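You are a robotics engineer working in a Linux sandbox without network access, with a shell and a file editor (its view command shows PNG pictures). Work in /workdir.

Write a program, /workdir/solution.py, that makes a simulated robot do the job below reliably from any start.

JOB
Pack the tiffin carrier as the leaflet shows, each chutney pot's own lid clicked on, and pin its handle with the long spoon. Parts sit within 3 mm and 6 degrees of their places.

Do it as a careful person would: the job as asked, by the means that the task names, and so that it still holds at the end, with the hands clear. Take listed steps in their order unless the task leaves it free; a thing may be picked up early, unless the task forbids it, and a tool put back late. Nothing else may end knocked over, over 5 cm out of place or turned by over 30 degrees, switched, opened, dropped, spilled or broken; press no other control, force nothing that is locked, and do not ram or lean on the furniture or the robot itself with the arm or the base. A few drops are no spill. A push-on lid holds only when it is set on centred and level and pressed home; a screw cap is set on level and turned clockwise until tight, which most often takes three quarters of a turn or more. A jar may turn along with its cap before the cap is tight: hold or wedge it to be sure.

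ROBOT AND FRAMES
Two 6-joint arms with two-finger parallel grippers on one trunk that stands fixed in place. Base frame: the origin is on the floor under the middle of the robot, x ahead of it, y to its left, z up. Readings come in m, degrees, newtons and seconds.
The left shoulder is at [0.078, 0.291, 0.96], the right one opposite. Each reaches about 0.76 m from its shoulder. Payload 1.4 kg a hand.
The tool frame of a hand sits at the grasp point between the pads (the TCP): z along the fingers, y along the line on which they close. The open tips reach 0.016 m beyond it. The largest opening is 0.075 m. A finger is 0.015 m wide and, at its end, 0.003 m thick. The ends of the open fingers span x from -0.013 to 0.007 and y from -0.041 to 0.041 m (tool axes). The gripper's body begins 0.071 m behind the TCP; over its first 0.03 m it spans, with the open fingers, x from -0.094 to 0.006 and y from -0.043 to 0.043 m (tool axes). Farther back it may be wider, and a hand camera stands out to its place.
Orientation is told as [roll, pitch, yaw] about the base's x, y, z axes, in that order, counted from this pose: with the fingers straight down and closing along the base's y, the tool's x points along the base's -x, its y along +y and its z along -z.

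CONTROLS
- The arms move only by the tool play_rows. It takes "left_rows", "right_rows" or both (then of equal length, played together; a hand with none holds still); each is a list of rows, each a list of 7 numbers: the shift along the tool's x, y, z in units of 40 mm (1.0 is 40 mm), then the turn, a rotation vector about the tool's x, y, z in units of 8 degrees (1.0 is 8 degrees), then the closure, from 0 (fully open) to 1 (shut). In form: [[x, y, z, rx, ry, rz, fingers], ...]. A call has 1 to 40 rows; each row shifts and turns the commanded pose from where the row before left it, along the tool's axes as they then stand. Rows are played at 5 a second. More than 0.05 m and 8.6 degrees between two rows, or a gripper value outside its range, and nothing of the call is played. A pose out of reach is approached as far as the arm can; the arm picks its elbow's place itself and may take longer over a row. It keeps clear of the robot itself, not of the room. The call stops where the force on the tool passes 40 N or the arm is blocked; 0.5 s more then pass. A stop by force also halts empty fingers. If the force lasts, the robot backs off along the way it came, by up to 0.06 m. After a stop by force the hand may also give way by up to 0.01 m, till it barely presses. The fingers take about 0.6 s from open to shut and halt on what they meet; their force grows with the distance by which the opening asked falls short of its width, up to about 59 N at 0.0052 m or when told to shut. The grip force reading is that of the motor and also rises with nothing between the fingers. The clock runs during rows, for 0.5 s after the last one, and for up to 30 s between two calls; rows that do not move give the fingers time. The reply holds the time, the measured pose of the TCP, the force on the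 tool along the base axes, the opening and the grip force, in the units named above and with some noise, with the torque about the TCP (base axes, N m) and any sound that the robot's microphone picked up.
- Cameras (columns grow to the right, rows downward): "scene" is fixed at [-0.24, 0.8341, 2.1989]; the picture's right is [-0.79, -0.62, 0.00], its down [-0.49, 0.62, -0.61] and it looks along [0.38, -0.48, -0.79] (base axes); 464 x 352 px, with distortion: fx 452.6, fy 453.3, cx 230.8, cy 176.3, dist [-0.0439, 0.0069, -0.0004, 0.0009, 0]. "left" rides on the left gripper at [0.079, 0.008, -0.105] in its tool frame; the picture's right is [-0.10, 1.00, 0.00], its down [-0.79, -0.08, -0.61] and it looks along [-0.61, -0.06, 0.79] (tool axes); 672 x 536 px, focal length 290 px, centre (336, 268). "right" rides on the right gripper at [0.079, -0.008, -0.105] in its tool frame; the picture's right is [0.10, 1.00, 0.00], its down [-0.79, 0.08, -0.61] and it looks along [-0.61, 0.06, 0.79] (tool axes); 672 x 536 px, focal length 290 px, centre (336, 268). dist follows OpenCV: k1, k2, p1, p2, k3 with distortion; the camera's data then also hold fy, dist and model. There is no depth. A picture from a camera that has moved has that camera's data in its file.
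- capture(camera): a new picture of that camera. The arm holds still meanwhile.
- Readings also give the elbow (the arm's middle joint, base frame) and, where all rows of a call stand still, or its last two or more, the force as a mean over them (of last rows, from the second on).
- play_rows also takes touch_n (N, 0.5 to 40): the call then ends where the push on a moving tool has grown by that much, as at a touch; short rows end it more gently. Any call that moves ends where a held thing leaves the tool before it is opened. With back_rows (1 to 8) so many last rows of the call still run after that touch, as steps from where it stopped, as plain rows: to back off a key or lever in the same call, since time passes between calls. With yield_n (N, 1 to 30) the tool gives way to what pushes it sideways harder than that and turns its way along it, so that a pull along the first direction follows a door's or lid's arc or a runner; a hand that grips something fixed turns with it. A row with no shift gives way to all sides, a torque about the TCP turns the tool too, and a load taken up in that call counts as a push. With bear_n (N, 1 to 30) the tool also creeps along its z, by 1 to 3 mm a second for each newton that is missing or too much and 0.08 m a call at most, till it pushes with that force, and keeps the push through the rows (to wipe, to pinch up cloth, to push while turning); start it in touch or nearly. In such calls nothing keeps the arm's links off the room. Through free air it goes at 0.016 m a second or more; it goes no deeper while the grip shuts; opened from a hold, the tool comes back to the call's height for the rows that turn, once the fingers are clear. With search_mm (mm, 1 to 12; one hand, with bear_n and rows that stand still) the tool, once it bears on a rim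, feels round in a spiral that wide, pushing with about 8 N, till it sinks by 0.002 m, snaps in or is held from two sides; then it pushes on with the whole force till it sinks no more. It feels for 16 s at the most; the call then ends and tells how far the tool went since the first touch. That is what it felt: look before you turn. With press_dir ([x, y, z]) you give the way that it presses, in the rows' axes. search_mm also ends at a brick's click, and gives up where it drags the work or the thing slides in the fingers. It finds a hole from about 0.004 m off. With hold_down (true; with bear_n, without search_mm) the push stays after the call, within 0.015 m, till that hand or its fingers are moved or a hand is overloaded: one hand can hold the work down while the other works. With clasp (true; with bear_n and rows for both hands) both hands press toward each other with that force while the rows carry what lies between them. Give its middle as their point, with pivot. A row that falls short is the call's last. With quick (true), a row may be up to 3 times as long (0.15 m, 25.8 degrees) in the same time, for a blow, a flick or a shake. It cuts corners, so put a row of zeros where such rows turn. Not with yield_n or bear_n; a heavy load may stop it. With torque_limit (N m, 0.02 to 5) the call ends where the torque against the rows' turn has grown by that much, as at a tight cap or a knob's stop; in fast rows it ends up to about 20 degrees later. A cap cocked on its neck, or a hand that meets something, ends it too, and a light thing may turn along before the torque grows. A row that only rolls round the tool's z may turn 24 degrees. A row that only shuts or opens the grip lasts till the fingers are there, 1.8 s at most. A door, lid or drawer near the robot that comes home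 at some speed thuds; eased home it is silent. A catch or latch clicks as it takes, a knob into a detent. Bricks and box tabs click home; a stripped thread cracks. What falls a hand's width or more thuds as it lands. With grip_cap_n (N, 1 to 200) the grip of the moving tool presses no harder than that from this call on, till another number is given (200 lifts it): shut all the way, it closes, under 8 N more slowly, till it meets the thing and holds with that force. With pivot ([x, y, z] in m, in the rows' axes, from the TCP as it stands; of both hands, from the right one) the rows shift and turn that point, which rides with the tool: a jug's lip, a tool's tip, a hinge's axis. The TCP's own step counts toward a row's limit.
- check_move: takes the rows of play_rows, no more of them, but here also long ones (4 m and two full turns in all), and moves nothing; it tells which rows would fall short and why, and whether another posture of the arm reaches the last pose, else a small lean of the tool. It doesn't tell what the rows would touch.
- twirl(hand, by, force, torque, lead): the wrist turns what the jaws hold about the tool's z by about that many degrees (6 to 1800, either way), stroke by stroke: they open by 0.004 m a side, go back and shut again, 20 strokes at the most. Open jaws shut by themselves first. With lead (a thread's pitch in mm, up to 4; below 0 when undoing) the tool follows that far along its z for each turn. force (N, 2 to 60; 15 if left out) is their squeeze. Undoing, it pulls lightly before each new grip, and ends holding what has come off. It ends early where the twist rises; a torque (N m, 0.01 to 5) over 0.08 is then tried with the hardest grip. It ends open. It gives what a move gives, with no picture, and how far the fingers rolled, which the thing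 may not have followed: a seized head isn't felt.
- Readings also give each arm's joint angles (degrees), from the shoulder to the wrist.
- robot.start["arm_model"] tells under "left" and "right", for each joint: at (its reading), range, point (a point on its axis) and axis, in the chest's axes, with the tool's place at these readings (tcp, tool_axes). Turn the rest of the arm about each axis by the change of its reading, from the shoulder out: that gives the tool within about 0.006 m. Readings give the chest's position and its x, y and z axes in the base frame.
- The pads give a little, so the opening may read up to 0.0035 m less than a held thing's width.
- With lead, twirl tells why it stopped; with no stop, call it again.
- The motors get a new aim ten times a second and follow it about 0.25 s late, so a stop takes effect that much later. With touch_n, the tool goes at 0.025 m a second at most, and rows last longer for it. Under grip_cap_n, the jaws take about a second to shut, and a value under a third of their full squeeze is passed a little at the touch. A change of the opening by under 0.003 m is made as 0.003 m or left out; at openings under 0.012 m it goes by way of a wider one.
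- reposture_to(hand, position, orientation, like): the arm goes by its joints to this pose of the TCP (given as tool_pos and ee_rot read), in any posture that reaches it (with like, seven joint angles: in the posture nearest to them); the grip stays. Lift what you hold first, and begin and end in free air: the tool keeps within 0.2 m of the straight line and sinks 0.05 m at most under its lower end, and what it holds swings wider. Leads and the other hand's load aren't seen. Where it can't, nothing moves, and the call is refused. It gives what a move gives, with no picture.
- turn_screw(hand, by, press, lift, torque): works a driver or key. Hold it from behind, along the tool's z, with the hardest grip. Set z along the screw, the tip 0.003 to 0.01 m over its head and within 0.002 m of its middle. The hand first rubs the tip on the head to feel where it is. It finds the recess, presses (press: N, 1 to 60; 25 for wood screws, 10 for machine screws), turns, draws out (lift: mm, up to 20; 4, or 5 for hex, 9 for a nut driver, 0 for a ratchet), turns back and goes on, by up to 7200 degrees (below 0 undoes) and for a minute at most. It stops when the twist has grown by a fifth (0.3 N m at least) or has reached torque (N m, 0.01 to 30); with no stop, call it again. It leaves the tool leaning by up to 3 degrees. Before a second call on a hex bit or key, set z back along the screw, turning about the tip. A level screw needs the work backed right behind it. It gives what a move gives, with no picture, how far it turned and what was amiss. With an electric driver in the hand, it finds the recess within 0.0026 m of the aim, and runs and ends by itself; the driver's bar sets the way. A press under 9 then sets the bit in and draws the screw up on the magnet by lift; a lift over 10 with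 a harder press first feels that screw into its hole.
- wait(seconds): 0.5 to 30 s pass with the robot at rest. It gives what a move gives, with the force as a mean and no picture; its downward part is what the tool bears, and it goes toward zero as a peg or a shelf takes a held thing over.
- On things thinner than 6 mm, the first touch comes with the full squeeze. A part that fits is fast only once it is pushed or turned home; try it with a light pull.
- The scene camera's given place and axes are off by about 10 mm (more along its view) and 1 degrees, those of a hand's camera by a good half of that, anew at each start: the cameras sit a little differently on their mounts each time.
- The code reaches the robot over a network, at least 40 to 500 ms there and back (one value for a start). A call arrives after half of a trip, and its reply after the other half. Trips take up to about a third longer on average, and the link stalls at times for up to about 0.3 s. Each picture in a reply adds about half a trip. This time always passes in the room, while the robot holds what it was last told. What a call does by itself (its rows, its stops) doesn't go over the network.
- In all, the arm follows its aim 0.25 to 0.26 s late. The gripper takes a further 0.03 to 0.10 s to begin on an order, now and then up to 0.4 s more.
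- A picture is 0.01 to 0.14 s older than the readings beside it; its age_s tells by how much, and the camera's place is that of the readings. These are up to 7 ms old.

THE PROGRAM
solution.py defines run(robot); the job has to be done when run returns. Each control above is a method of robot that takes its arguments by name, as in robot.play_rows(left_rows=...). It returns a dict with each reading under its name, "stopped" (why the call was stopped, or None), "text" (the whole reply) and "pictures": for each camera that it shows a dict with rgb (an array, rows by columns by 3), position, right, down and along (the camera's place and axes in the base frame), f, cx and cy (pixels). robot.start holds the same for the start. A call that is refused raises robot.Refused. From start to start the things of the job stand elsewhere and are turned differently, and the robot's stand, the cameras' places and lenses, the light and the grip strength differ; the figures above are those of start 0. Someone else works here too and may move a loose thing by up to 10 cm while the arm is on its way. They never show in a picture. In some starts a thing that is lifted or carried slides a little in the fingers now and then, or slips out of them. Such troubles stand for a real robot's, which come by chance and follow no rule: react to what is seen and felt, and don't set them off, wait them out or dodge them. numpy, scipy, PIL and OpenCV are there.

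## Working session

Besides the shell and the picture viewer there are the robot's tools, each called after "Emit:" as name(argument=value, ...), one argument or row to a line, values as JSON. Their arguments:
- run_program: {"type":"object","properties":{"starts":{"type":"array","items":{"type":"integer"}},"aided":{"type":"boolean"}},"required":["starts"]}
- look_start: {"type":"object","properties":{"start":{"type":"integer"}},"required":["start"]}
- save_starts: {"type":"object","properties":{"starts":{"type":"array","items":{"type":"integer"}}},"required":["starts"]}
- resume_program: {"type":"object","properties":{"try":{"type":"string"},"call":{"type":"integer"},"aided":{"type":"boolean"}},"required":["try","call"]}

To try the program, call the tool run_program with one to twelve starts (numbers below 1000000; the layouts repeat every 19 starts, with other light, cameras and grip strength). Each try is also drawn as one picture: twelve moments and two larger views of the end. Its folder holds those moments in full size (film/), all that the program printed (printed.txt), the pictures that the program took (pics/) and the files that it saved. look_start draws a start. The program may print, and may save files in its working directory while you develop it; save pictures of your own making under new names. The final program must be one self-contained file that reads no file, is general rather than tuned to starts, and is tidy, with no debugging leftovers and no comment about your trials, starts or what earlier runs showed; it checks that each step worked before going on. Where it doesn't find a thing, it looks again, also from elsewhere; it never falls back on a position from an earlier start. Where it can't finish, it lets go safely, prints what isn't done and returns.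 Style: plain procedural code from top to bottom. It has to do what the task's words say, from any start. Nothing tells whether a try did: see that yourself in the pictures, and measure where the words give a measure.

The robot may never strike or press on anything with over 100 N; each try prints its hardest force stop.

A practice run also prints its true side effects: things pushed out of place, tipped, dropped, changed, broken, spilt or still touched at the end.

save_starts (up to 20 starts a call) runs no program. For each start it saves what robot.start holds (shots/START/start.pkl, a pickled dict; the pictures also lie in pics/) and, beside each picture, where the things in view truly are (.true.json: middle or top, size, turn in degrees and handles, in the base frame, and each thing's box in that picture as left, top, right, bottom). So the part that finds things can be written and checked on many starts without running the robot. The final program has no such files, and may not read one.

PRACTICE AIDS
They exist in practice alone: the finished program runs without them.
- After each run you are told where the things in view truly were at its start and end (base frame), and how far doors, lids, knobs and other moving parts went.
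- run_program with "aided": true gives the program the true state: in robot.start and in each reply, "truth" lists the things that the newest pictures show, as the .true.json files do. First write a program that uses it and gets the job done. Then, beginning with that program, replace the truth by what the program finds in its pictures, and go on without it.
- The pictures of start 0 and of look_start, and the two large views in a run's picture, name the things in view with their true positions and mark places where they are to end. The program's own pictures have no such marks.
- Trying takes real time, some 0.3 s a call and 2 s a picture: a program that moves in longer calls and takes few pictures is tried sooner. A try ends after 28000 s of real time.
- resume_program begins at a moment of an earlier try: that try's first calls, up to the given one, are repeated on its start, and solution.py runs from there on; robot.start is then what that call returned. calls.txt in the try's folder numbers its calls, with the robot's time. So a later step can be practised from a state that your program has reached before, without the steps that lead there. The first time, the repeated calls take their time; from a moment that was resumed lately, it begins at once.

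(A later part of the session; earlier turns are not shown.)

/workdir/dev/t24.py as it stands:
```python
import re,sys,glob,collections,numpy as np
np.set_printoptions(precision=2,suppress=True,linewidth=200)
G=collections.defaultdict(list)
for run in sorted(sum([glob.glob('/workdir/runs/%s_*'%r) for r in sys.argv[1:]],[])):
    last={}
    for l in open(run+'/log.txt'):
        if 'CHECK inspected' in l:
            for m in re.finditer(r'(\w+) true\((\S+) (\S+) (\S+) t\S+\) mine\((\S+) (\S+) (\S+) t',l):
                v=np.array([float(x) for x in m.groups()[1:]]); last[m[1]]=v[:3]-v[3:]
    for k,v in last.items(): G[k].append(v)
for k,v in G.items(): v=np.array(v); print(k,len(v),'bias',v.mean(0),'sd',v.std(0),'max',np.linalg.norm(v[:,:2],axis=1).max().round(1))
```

```bash
cd /workdir/dev; grep -E "DRAG| on |moved|dragged|inspected|grip right 0" ../runs/022_start48/log.txt | sed 's/| C \(.*\)/\1/; s/ mine([^)]*)//g; s/ [34].4 t0//g; s/  */ /g; s/true//g; s/ lead [^]]*]//' | cut -c1-170
```

```text
210 DRAG second idli 2 [-0.54 1.5 0. ] lean 0.0
212 on [-0.18 -0.68 0.35] [-2.8 -1.9 1.6]
213 CHECK on seid (-23.6 -25.4) [0.403, 0.024] -80.0 0
214 moved [0.54 0.87 0.5 ] [ 0.6 -0.3 3.1]
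215 moved [0.32 1.02 0.68] [1.2 0.3 2.1]
216 moved [-0.02 1.21 0.81] [ 1.3 -0.5 1.8]
217 CHECK dragged seid (-23.7 -26.4) [0.403, 0.024] -80.0 0
223 CHECK inspected fiid (27.1 -25.8) seid (-23.7 -26.5) thid (27.8 26.8) foid (-25.6 28.6) [0.403, 0.024] -80.0 0
229 DRAG fourth idli 2 [-2.67 0.34 0. ] lean 20.0
231 on [0.19 0.42 1.48] [-1.5 -0.9 3.7]
232 CHECK on foid (-25.6 28.6) [0.403, 0.024] -80.0 0
233 moved [-0.42 0.37 0.3 ] [1.4 0.8 3.6]
234 moved [-0.74 0.1 0.61] [1.4 1.5 1.5]
235 moved [-2.79 0.34 0.47] [0.6 0.3 2.1]
236 CHECK dragged foid (-25.6 28.6) [0.403, 0.024] -80.0 0
242 CHECK inspected fiid (27.1 -25.8) seid (-23.7 -26.4) thid (27.8 26.8) foid (-25.6 28.6) [0.403, 0.024] -80.0 0
249 DRAG third idli 1 [-2.67 2.38 0. ] lean 1.0
251 on [0.13 0.25 0.82] [-1. -0.9 -0.1]
252 CHECK on thid (27.8 26.7) [0.403, 0.024] -80.0 0
253 moved [-2.38 2.16 0.04] [-0.3 -1.2 0.6]
254 CHECK dragged thid (27.8 26.7) [0.403, 0.024] -80.0 0
260 CHECK inspected fiid (27.1 -25.8) seid (-23.7 -26.4) thid (27.8 26.8) foid (-25.6 28.6) [0.403, 0.024] -80.0 0
267 DRAG third idli 1 [-0.13 0.67 0. ] lean 1.0
269 on [0.56 0.8 1.35] [-0.3 -0.2 0.5]
270 CHECK on thid (27.8 26.7) [0.403, 0.024] -80.0 0
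271 moved [-0.25 0.92 -0.15] [-1.1 -1.6 0.8]
272 CHECK dragged thid (27.8 26.7) [0.403, 0.024] -80.0 0
278 CHECK inspected fiid (27.1 -25.8) seid (-23.7 -26.5) thid (27.8 26.8) foid (-25.6 28.6) [0.403, 0.024] -80.0 0
283 DRAG first idli 3 [ 0.6 -2.44 -0. ] lean 0.0
285 on [0.4 0.95 0.03] [1.7 0.8 3.6]
286 CHECK on fiid (27.1 -25.8) [0.403, 0.024] -80.0 0
287 moved [ 0.74 -0.52 0.43] [0.3 0.5 2.8]
288 moved [ 0.49 -0.93 0.87] [-0.1 0.8 0.1]
289 moved [ 0.49 -1.26 0.1 ] [0.1 0.9 1.5]
290 moved [ 0.42 -1.29 0.31] [-0.1 -0.2 2.4]
291 moved [ 0.36 -1.33 0.42] [-0.6 1. 2.9]
292 moved [ 1.06 -2.36 0.71] [-0.7 1.2 1.2]
293 CHECK dragged fiid (27.1 -25.9) [0.403, 0.024] -80.0 0
299 CHECK inspected fiid (27.1 -25.8) seid (-23.7 -26.4) thid (27.8 26.8) foid (-25.6 28.6) [0.403, 0.024] -80.0 0
305 DRAG first idli 3 [ 0. 0.75 -0. ] lean 0.0
307 on [0.38 0.66 0.03] [0.3 0.7 2.6]
308 CHECK on fiid (27.1 -25.9) [0.403, 0.024] -80.0 0
309 moved [-0. 0.61 1.01] [1.4 2.1 2.6]
310 CHECK dragged fiid (27.1 -25.9) [0.403, 0.024] -80.0 0
316 CHECK inspected fiid (27.1 -25.9) seid (-23.7 -26.4) thid (27.8 26.7) foid (-25.6 28.7) [0.403, 0.024] -80.0 0
325 grip right 0.0 10 -> 45.8 9.9
329 grip right 0.0 10 -> 45.8 9.7
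348 grip right 0.0 200 -> 33.4 44.7
365 grip right 0.0 200 -> 31.9 42.6
```

```bash
cd /workdir/dev; python3 t24.py 021; for s in ../runs/021_*; do grep -E "CHECK (lined up|opened|inspected).*spo" $s/log.txt | tail -3 | sed 's/.*spo true//; s/| C.*//; s/ 14[0-9.]* t[0-9.]*//g; s/ mine//' | tr '\n' ' '; echo; done
```

```text
fiid 12 bias [-0.18  0.08 -0.35] sd [0.48 0.36 0.14] max 1.1
seid 12 bias [-0.12  0.22 -0.2 ] sd [0.75 0.51 0.08] max 1.6
thid 12 bias [ 0.18 -0.08 -0.06] sd [0.44 0.47 0.1 ] max 1.1
foid 12 bias [ 0.09 -0.21 -0.12] sd [0.39 0.38 0.11] max 1.5
fiti 12 bias [-0.21 -0.1  -0.1 ] sd [0.25 0.44 0.06] max 1.0
repo 12 bias [ 0.11 -0.    0.15] sd [0.41 0.41 0.1 ] max 0.8
grpo 12 bias [-0.32  0.05  0.15] sd [0.44 0.44 0.1 ] max 1.1
grca 12 bias [-0.34  0.13 -0.05] sd [0.45 0.45 0.17] max 1.2
seti 12 bias [ 0.07 -0.11 -0.17] sd [0.25 0.33 0.08] max 0.7
fiva 12 bias [ 0.05 -0.42  0.23] sd [0.45 0.52 0.12] max 1.2
reca 3 bias [ 0.1  -0.13 -0.2 ] sd [0.08 0.52 0.29] max 0.6
seva 11 bias [ 0.34 -0.12  0.29] sd [0.54 0.58 0.11] max 1.5
thva 11 bias [ 0.11 -0.3   0.46] sd [0.45 0.44 0.11] max 1.2
lid 11 bias [-0.31  0.14 -0.48] sd [0.53 0.24 0.13] max 1.4
han 11 bias [-0.44 -0.35 -0.38] sd [0.69 0.33 0.1 ] max 1.7
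spo 11 bias [0.77 0.15 0.07] sd [0.62 0.46 0.15] max 1.6

(29.3 0.2)(28.1 0.2)  (19.4 1.5)(17.3 1.5)  (19.4 1.5)(18.6 0.3)  
(27.3 -1.0)(27.9 -0.5)  (18.4 0.7)(17.0 1.3)  (18.4 0.7)(16.9 0.6)  
(28.3 -1.2)(28.6 -0.3)  (18.1 -1.3)(17.5 -0.7)  (18.1 -1.3)(17.9 -0.8)  
(27.6 1.0)(28.0 0.8)  (19.6 1.5)(18.2 1.0)  (19.6 1.5)(18.8 1.2)  
(27.5 -0.0)(28.1 -0.0)  (17.4 0.8)(16.9 1.6)  (17.4 0.8)(16.6 0.8)  
(30.4 0.2)(28.5 -0.4)  (19.2 -0.0)(16.5 1.4)  (19.2 -0.0)(17.6 -0.3)  
(28.3 -0.7)(28.3 -0.1)  (19.4 0.8)(17.8 1.8)  (19.4 0.8)(18.9 0.5)  
(30.4 -0.0)(28.6 0.1)  (21.2 -0.5)(18.2 1.5)  (21.2 -0.5)(20.0 -1.0)  
(28.6 -0.2)(28.3 0.7)  (20.2 -1.4)(17.6 0.1)  (20.2 -1.4)(19.0 -0.9)  
(29.2 -1.9)(28.5 1.2)  (18.0 -1.6)(17.5 -2.0)  (18.0 -1.6)(18.7 -1.8)  
(28.1 -1.6)(28.1 0.3)  (18.2 0.0)(17.0 2.0)  (18.2 -0.0)(17.6 0.3)  
```

View /workdir/v/leaflet.png

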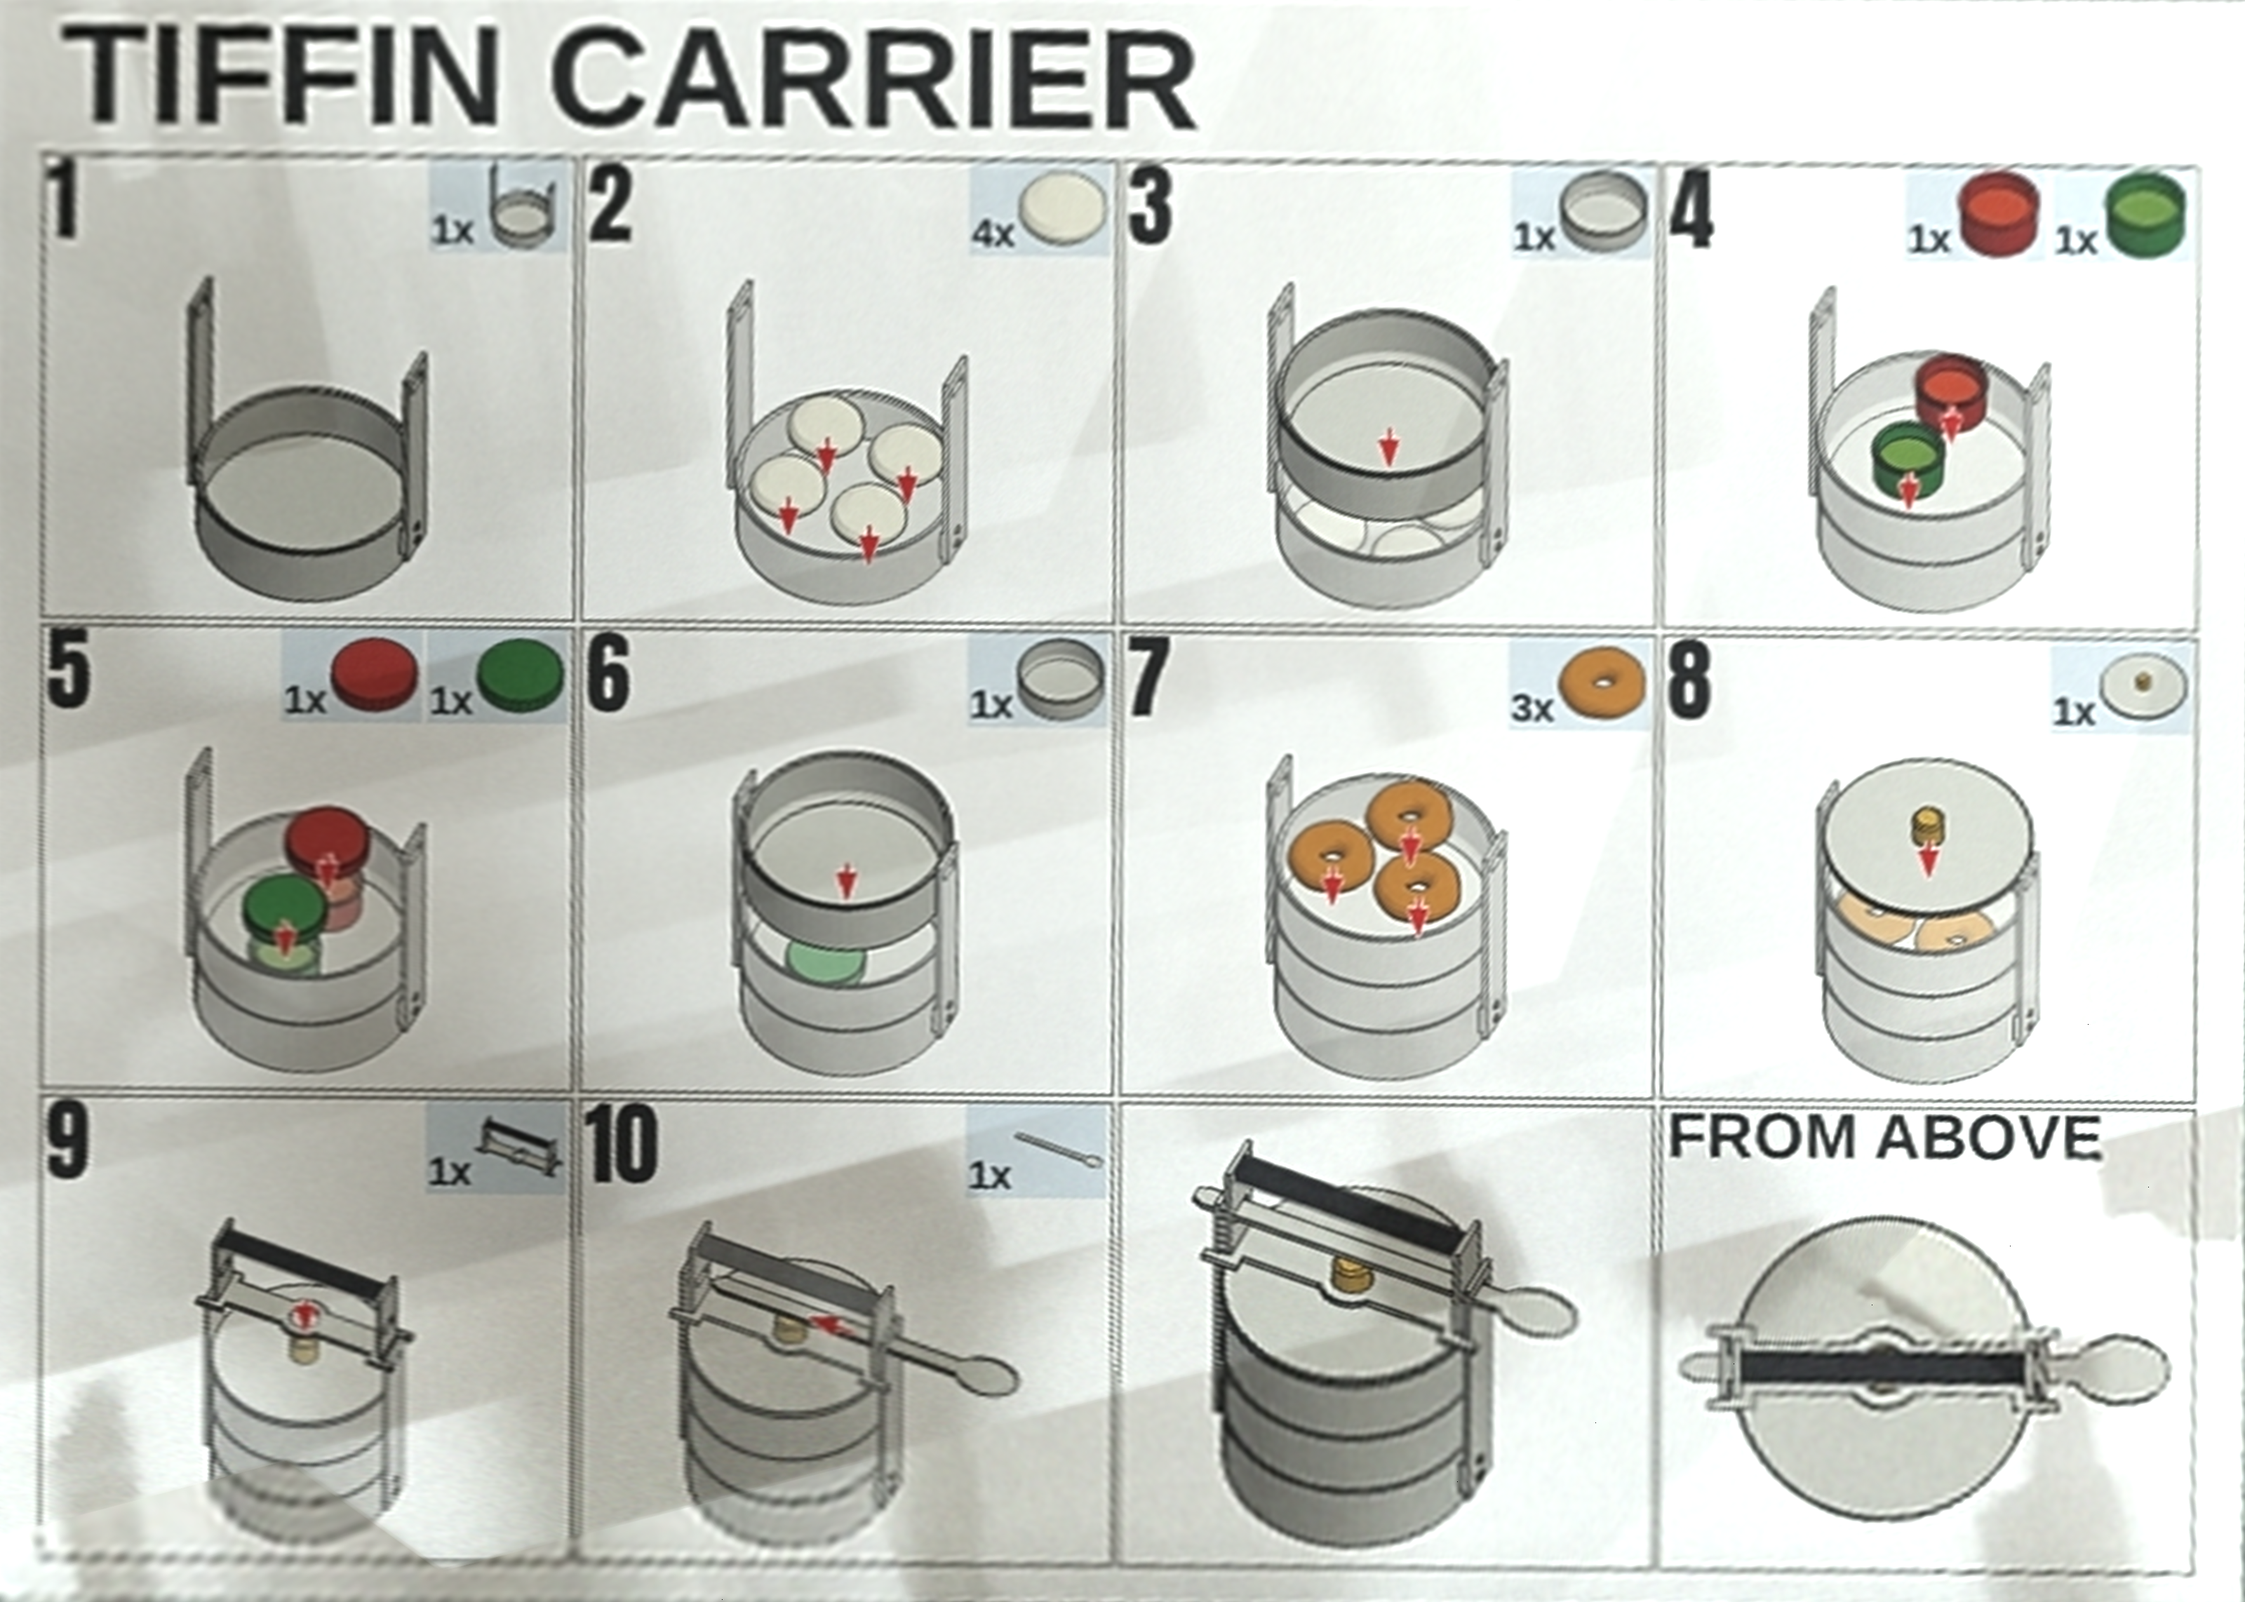

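```bash
cd /workdir; wc -l src/*
```

```text
  116 src/a_geometry.py
  108 src/b_shapes.py
  122 src/c_filter.py
  196 src/d_seeing.py
  251 src/e_moving.py
  156 src/f_survey.py
  107 src/g_planning.py
  299 src/h_job.py
 1355 total
```

```bash
cd /workdir; cat src/h_job.py
```

```text
# ---------------------------------------------------------------- taking and placing

FEELING = np.array([[0, 0, 0], [0, 0, 0], [1.2, 0, 1.2], [-1.2, 0, -1.2], [0, 1.2, 2.4], [0, -1.2, -2.4]])


def watch(robot, hand, name):
    """Takes a picture to learn where the thing is now, and gives the move up if anything has been moved."""
    if not look(robot, hand, name):
        raise RuntimeError(f"something was moved during the work on the {name}")


def gripping(hand, name):
    width = style_of(name)["width"]
    return max(0.8, 0.8 * width - 2) < arms[hand]["opening"] < width + 4


def note_grip(hand, name, hold):
    """From now on the thing, centred by the fingers, moves with the hand."""
    if frames[name]["on"] is None:
        frames[name]["home"] = where(name)
    centring = pose(-(inv(where(hand)) @ where(name) @ hold)[1, 3] * where(hand)[:3, 1])
    put(name, centring @ where(name), [1, 0.3, 0.7, 1.5, 2, 2], hand, where(hand) @ pose(10 * Z))
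    arms[hand].update(holds=name, bears=style_of(name)["weight"])


def note_release(hand, base, spot):
    """The thing has come down from where it was let go, and from now on moves with the base."""
    name = arms[hand]["holds"]
    off = inv(where(base) @ spot) @ where(name)
    tilt = 100 / sum(frames[name]["size"][:2])
    spread = [1.5, 1.5, 2, tilt, tilt, 1] if base and len(style_of(name)["stops"]) > 1 else [2, 2, 0.3, 0.3, 0.3, 2]
    put(name, where(base) @ spot @ nudge(np.r_[off[:2, 3], 0, 0, 0, yaw_of(off)]), spread, base)
    arms[hand].update(holds=None, bears=0)


def cocked(name):
    """Whether a thing rests with one side on the rim that it should have sunk past."""
    return 2 * frames[name]["size"][0] * norm(where(name)[2, :2]) > 3.3


def stops_ahead(name):
    """If a thing is already on the line that leads to its place: the stops that it has yet to be lined up at."""
    if name not in PLACES:
        return []
    (base, offset), style = PLACES[name], style_of(name)
    off = (inv(where(base)) @ where(name))[:3, 3] - offset
    along = off @ style["axis"]
    if norm(off - along * style["axis"]) > 12 or not -15 < along < style["stops"][0] + 10:
        return []
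    return style["stops"][max(0, sum(stop > along + 2 for stop in style["stops"]) - 1):]


def take(robot, hand, name, hold):
    """Grips a thing with the tool at this pose of its frame, and lifts it into the open unless it is nearly in place."""
    style = style_of(name)
    room = hand_gap(hand, (where(name) @ hold)[None], style["width"], obstacles(hand, [name]))[0]
    opening = style["width"] + np.clip(room, 4, 18)
    grip(robot, hand, opening)
    way = inv(where(name)) @ way_out(hand, where(name) @ hold)
    travel(robot, hand, where(name) @ way[-1])
    watch(robot, hand, name)
    follow(robot, hand, where(name) @ way[:3:-1])
    if room < 12:
        watch(robot, hand, name)
        settle(robot, hand, where(name) @ way[3], (1, 1, 3))
    slide(robot, hand, where(name) @ hold)
    watch(robot, hand, name)
    settle(robot, hand, where(name) @ hold, (1.1, 1.1, 1.1))
    grip(robot, hand, 0, style["force"])
    if not gripping(hand, name):
        grip(robot, hand, opening)
        frames[name]["lost"] = True
        raise RuntimeError(f"the fingers missed the {name}")
    note_grip(hand, name, hold)
    if not stops_ahead(name):
        follow(robot, hand, where(hand) @ inv(hold) @ way[1:])
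        look(robot, hand)
    LOG("in hand", name, (inv(where(hand)) @ where(name) @ hold)[:3, 3], turn_of(inv(where(hand)) @ where(name) @ hold))  #D


def place(robot, hand, base, spot):
    """Brings what the hand holds to a spot of the base's frame, lining it up by sight before each narrow passage."""
    name = arms[hand]["holds"]
    style, near = (style_of(name), stops_ahead(name)) if base else (USUAL, [])
    stops, watchers = pose(np.outer(near or style["stops"], style["axis"])), [hand, OTHER[hand]] if style["views"] else [hand]
    options, troubles = releases(hand, name, where(base) @ spot, (inv(where(name)) @ where(hand))[None])
    if near:
        troubles += norm(turn_of(inv(where(name)) @ where(base) @ spot @ options) / 15, axis=1)**2
    LOG("release", name, turn_of(options[troubles.argmin()]).round(), "%.2f" % troubles.min(), near)  #D

    def tool(T):
        return where(base) @ spot @ T @ options[troubles.argmin()] @ inv(where(name)) @ where(hand)

    def line_up(stop):
        for watcher in watchers:
            watch(robot, watcher, name)
        ends = apply(inv(where(hand)) @ where(name), grid(np.array([-1, 1]) * frames[name]["size"][1], [0], [8]))
        settle(robot, hand, tool(stop), 0.75 + 0.7 * np.abs(spin(where(base), style["axis"])), ends)
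        CHECK(robot, "lined up", name)  #D

    if not near:
        if style["entry"]:
            way = line(stops[0], pose(style["entry"]), np.r_[0, 0, np.linspace(0, 1, 14)])
        else:
            way = inv(where(base) @ spot) @ way_out(hand, tool(stops[0])) @ inv(tool(pose())) @ where(base) @ spot
        travel(robot, hand, tool(way[-1]))
    for ahead, *view in style["views"]:
        target = (where(base) @ spot @ pose(ahead * style["axis"]))[:3, 3]
        travel(robot, OTHER[hand], viewpoint(OTHER[hand], target, *view, arm_cloud(hand, tool(stops[:1 if ahead > 50 else None]))))
        watch(robot, OTHER[hand], name)
    if near:
        slide(robot, hand, pose(Z * max(0, (tool(stops[0]) - where(hand))[2, 3])) @ where(hand), 2.5, free=False)
        slide(robot, hand, tool(stops[0]), 2.5)
    else:
        watch(robot, hand, name)
        CHECK(None, "top", name)  #D
        if distance(where(hand), tool(way[-1])) > 15:
            raise RuntimeError(f"the {name} is not where it was carried to")
        follow(robot, hand, tool(way[:1:-1]), free=False)
    if not base:
        slide(robot, hand, tool(stops[1]), 2.5, free=False)
        slide(robot, hand, where(hand), free=False)
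        return
    line_up(stops[0])
    for k in range(1, len(stops)):
        for attempt, shift in enumerate(pose(FEELING * (1 - style["axis"]))):
            if attempt or k > 1:
                line_up(shift @ stops[k - 1])
            slide(robot, hand, tool(shift @ stops[k]), 2.5, free=False)
            lag = (where(hand) - tool(stops[k]))[:3, 3] @ spin(where(base), style["axis"])
            LOG("lag %.1f" % lag, stops[k][:3, 3], (where(hand) - tool(stops[k]))[:3, 3])  #D
            if lag < 2.5:
                break
            slide(robot, hand, tool(shift @ stops[k - 1]), 2.5, free=False)
        else:
            raise RuntimeError(f"the {name} does not go in")


def back_out(robot, hand):
    way = way_out(hand, where(hand))[1:]
    if reach(hand, way[0]) > 0:
        follow(robot, hand, way[reach(hand, way) > 0])


def let_go(robot, hand, base, spot):
    """Opens the fingers as far as there is room and draws the hand up into the open."""
    name = arms[hand]["holds"]  #D
    width = style_of(arms[hand]["holds"])["width"]
    room = hand_gap(hand, where(hand)[None], width, obstacles(hand))[0]
    grip(robot, hand, width + np.clip(room, 3, 14))
    note_release(hand, base, spot)
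    CHECK(robot, "opened", name)  #D
    back_out(robot, hand)


def press(robot, hand, name):
    """Presses a cap in its middle, harder and harder, till it clicks."""
    grip(robot, hand, 14)
    options = where(name) @ pose(9.4 * Z, facing(*grid(range(0, 360, 10), [0, 10, 20]).T)) @ pose(-16 * Z)
    T = inv(where(name)) @ options[np.argmin(trouble(hand, options, name, 80) + options[:, 2, 2])]
    way = inv(where(name)) @ way_out(hand, where(name) @ T)
    travel(robot, hand, where(name) @ way[-1])
    follow(robot, hand, where(name) @ way[:2:-1])
    watch(robot, hand, name)
    settle(robot, hand, where(name) @ pose(4 * Z) @ T, (1.2, 1.2, 2))
    T = where(name) @ T
    slide(robot, hand, T, 2, free=False)
    for force in range(4, 33, 4):
        reply = follow(robot, hand, np.array([T] * 3), False, np.linspace(force - 3, force, 3))
        LOG("press", force, (where(hand) - T)[:3, 3], arms[hand]["force"])  #D
        if any(sound in str(reply.get("heard")) for sound in ("snap", "click")):
            pot, offset = PLACES[name]
            frames[pot]["kind"] = "closed pot"
            put(name, where(pot) @ pose(offset), [0.2] * 6, pot)
            break
    follow(robot, hand, np.array([T] * 8), False, np.linspace(force, 0, 8))
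    unsettle(frames[name]["on"], 0.4)
    back_out(robot, hand)


def inspect(robot, hand, name):
    """Looks at a thing that was just packed: at a large one from both sides, at a small one and its neighbours from above."""
    look(robot, hand, name)
    if style_of(name)["views"]:
        look(robot, OTHER[hand], name)
        LOG("tilt", name, np.degrees(norm(where(name)[2, :2])).round(1), "z", (inv(where("carrier")) @ where(name))[2, 3].round(1))  #D
        if name != "spoon" and not cocked(name):
            fix(name, [2, 3, 4])
    else:
        layer = [other for other in THINGS if frames[other]["on"] == "carrier" and not style_of(other)["views"]
                 and where(other)[2, 3] > where(name)[2, 3] - 32]
        for other in layer:
            unsettle(other, 0.25)
        for heading in (-50, 0):
            travel(robot, hand, viewpoint(hand, np.r_[where("carrier")[:2, 3], where(name)[2, 3]], heading, 0, 240, 0.15))
            look(robot, hand, name, *layer)
    CHECK(None, "inspected", name)  #D


# ---------------------------------------------------------------- the job

MOST_TRIES = 10
MOST_TRIES = 6  #D


def free_hand(robot, hand):
    """Clears up after a mishap: notes what has slipped out, backs into the open and puts down what is still held."""
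    name = arms[hand]["holds"]
    if name:
        grip(robot, hand, 0, style_of(name)["force"])
    if name and not gripping(hand, name):
        put(name, nudge(np.r_[where(name)[:2, 3], TRAY, 0, 0, yaw_of(where(name))]), [1] * 6)
        frames[name]["lost"], name = True, None
        arms[hand].update(holds=None, bears=0)
    if name and stops_ahead(name):
        (base, offset), style = PLACES[name], style_of(name)
        if frames[name]["kind"] == "pin":
            return let_go(robot, hand, base, pose(offset))
        axis, first = spin(where(base), style["axis"]), where(base) @ pose(offset + style["stops"][0] * style["axis"])
        slide(robot, hand, pose(axis * ((first - where(name))[:3, 3] @ axis)) @ where(hand), 2.5, free=False)
    if clearance(hand, where(hand)[None], obstacles(hand))[0] < 10:
        back_out(robot, hand)
    if name:
        rest(robot, OTHER[hand])
        place(robot, hand, None, frames[name]["home"])
        let_go(robot, hand, None, frames[name]["home"])


def do_step(robot, name, base, spot):
    hand = "right" if name in ON_TRAY["right"] else "left"
    for side in SIDE:
        free_hand(robot, side)
    for thing in "carrier", base, name:
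        if thing and frames[thing]["lost"]:
            return seek(robot, hand, thing)
    rest(robot, OTHER[hand])
    if name == "spoon":
        frames[name]["kind"] = "pin" if frames[name]["on"] else "spoon"
    sunk = (inv(where(base)) @ where(name))[:3, 2] * [1, 1, 0]
    aim = spot @ pose(-1.2 * sunk / length(sunk)) if frames[name]["on"] and cocked(name) else spot
    take(robot, hand, name, choose_grip(hand, name, where(base) @ spot))
    place(robot, hand, base, aim)
    let_go(robot, hand, base, spot)
    if frames[name]["kind"] == "cap":
        watch(robot, hand, name)
        LOG("tilt", name, np.degrees(norm(where(name)[2, :2])).round(1), "z", (inv(where(base)) @ where(name))[:3, 3].round(1))  #D
        if not cocked(name):
            press(robot, hand, name)
    if base:
        inspect(robot, hand, base if frames[base]["kind"] == "closed pot" else name)
    else:
        look(robot, hand)
    MARK(name)  #D


def in_place(name, base, spot, slack):
    """Whether a thing was last seen at its spot; a cap also has to have clicked."""
    frame, off = frames[name], inv(where(base) @ spot) @ where(name)
    if frame["lost"] or frame["on"] != base:
        return False
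    if name == "carrier":
        return norm(off[:3, 3]) < 30 and abs(yaw_of(off)) < 10
    if frame["kind"] == "cap":
        return frames[base]["kind"] == "closed pot"
    if frame["kind"] == "pot" and any(frames[other]["on"] == name for other in THINGS):
        return True
    return norm(off[:3, 3] * [1, 1, 0.3]) < slack and not cocked(name)


def steps_left(steps, tries):
    """The things that are not in place, leaving out what has been checked and then covered."""
    names = list(steps)
    covered = max([0] + [k for k, name in enumerate(names) if style_of(name)["views"] and frames[name]["on"] == "carrier"])
    return [name for name in names[covered:] if not in_place(name, *steps[name], min(3, 1.7 + 0.2 * tries[name]))]


def pack(robot, steps):
    """Does the first step that is left, again and again, till none is or one keeps failing."""
    tries = dict.fromkeys(steps, 0)
    while (left := steps_left(steps, tries)) and tries[left[0]] < MOST_TRIES:
        tries[left[0]] += 1
        LOG("STEP", left[0], tries[left[0]])  #D
        with mishaps_noted(robot):
            do_step(robot, left[0], *steps[left[0]])
    return left


def run(robot):
    begin(robot.start)
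    survey(robot)
    gap = (middle_of("right") + middle_of("left"))[1] / 2 + 15
    handy = nudge(np.array([middle_of("right")[0] - 88, np.clip(0, gap - 25, gap + 25), TABLE, 0, 0, -80]))
    frames["carrier"]["handy"] = handy; MARK("surveyed")  #D
    left = pack(robot, {"carrier": (None, handy), **{name: (base, pose(offset)) for name, (base, offset) in PLACES.items()}})
    for hand in 3 * list(SIDE):
        with mishaps_noted(robot):
            free_hand(robot, hand)
            rest(robot, hand)
    print("Not in place: " + ", ".join(left) if left else "The carrier is packed and pinned.")
```

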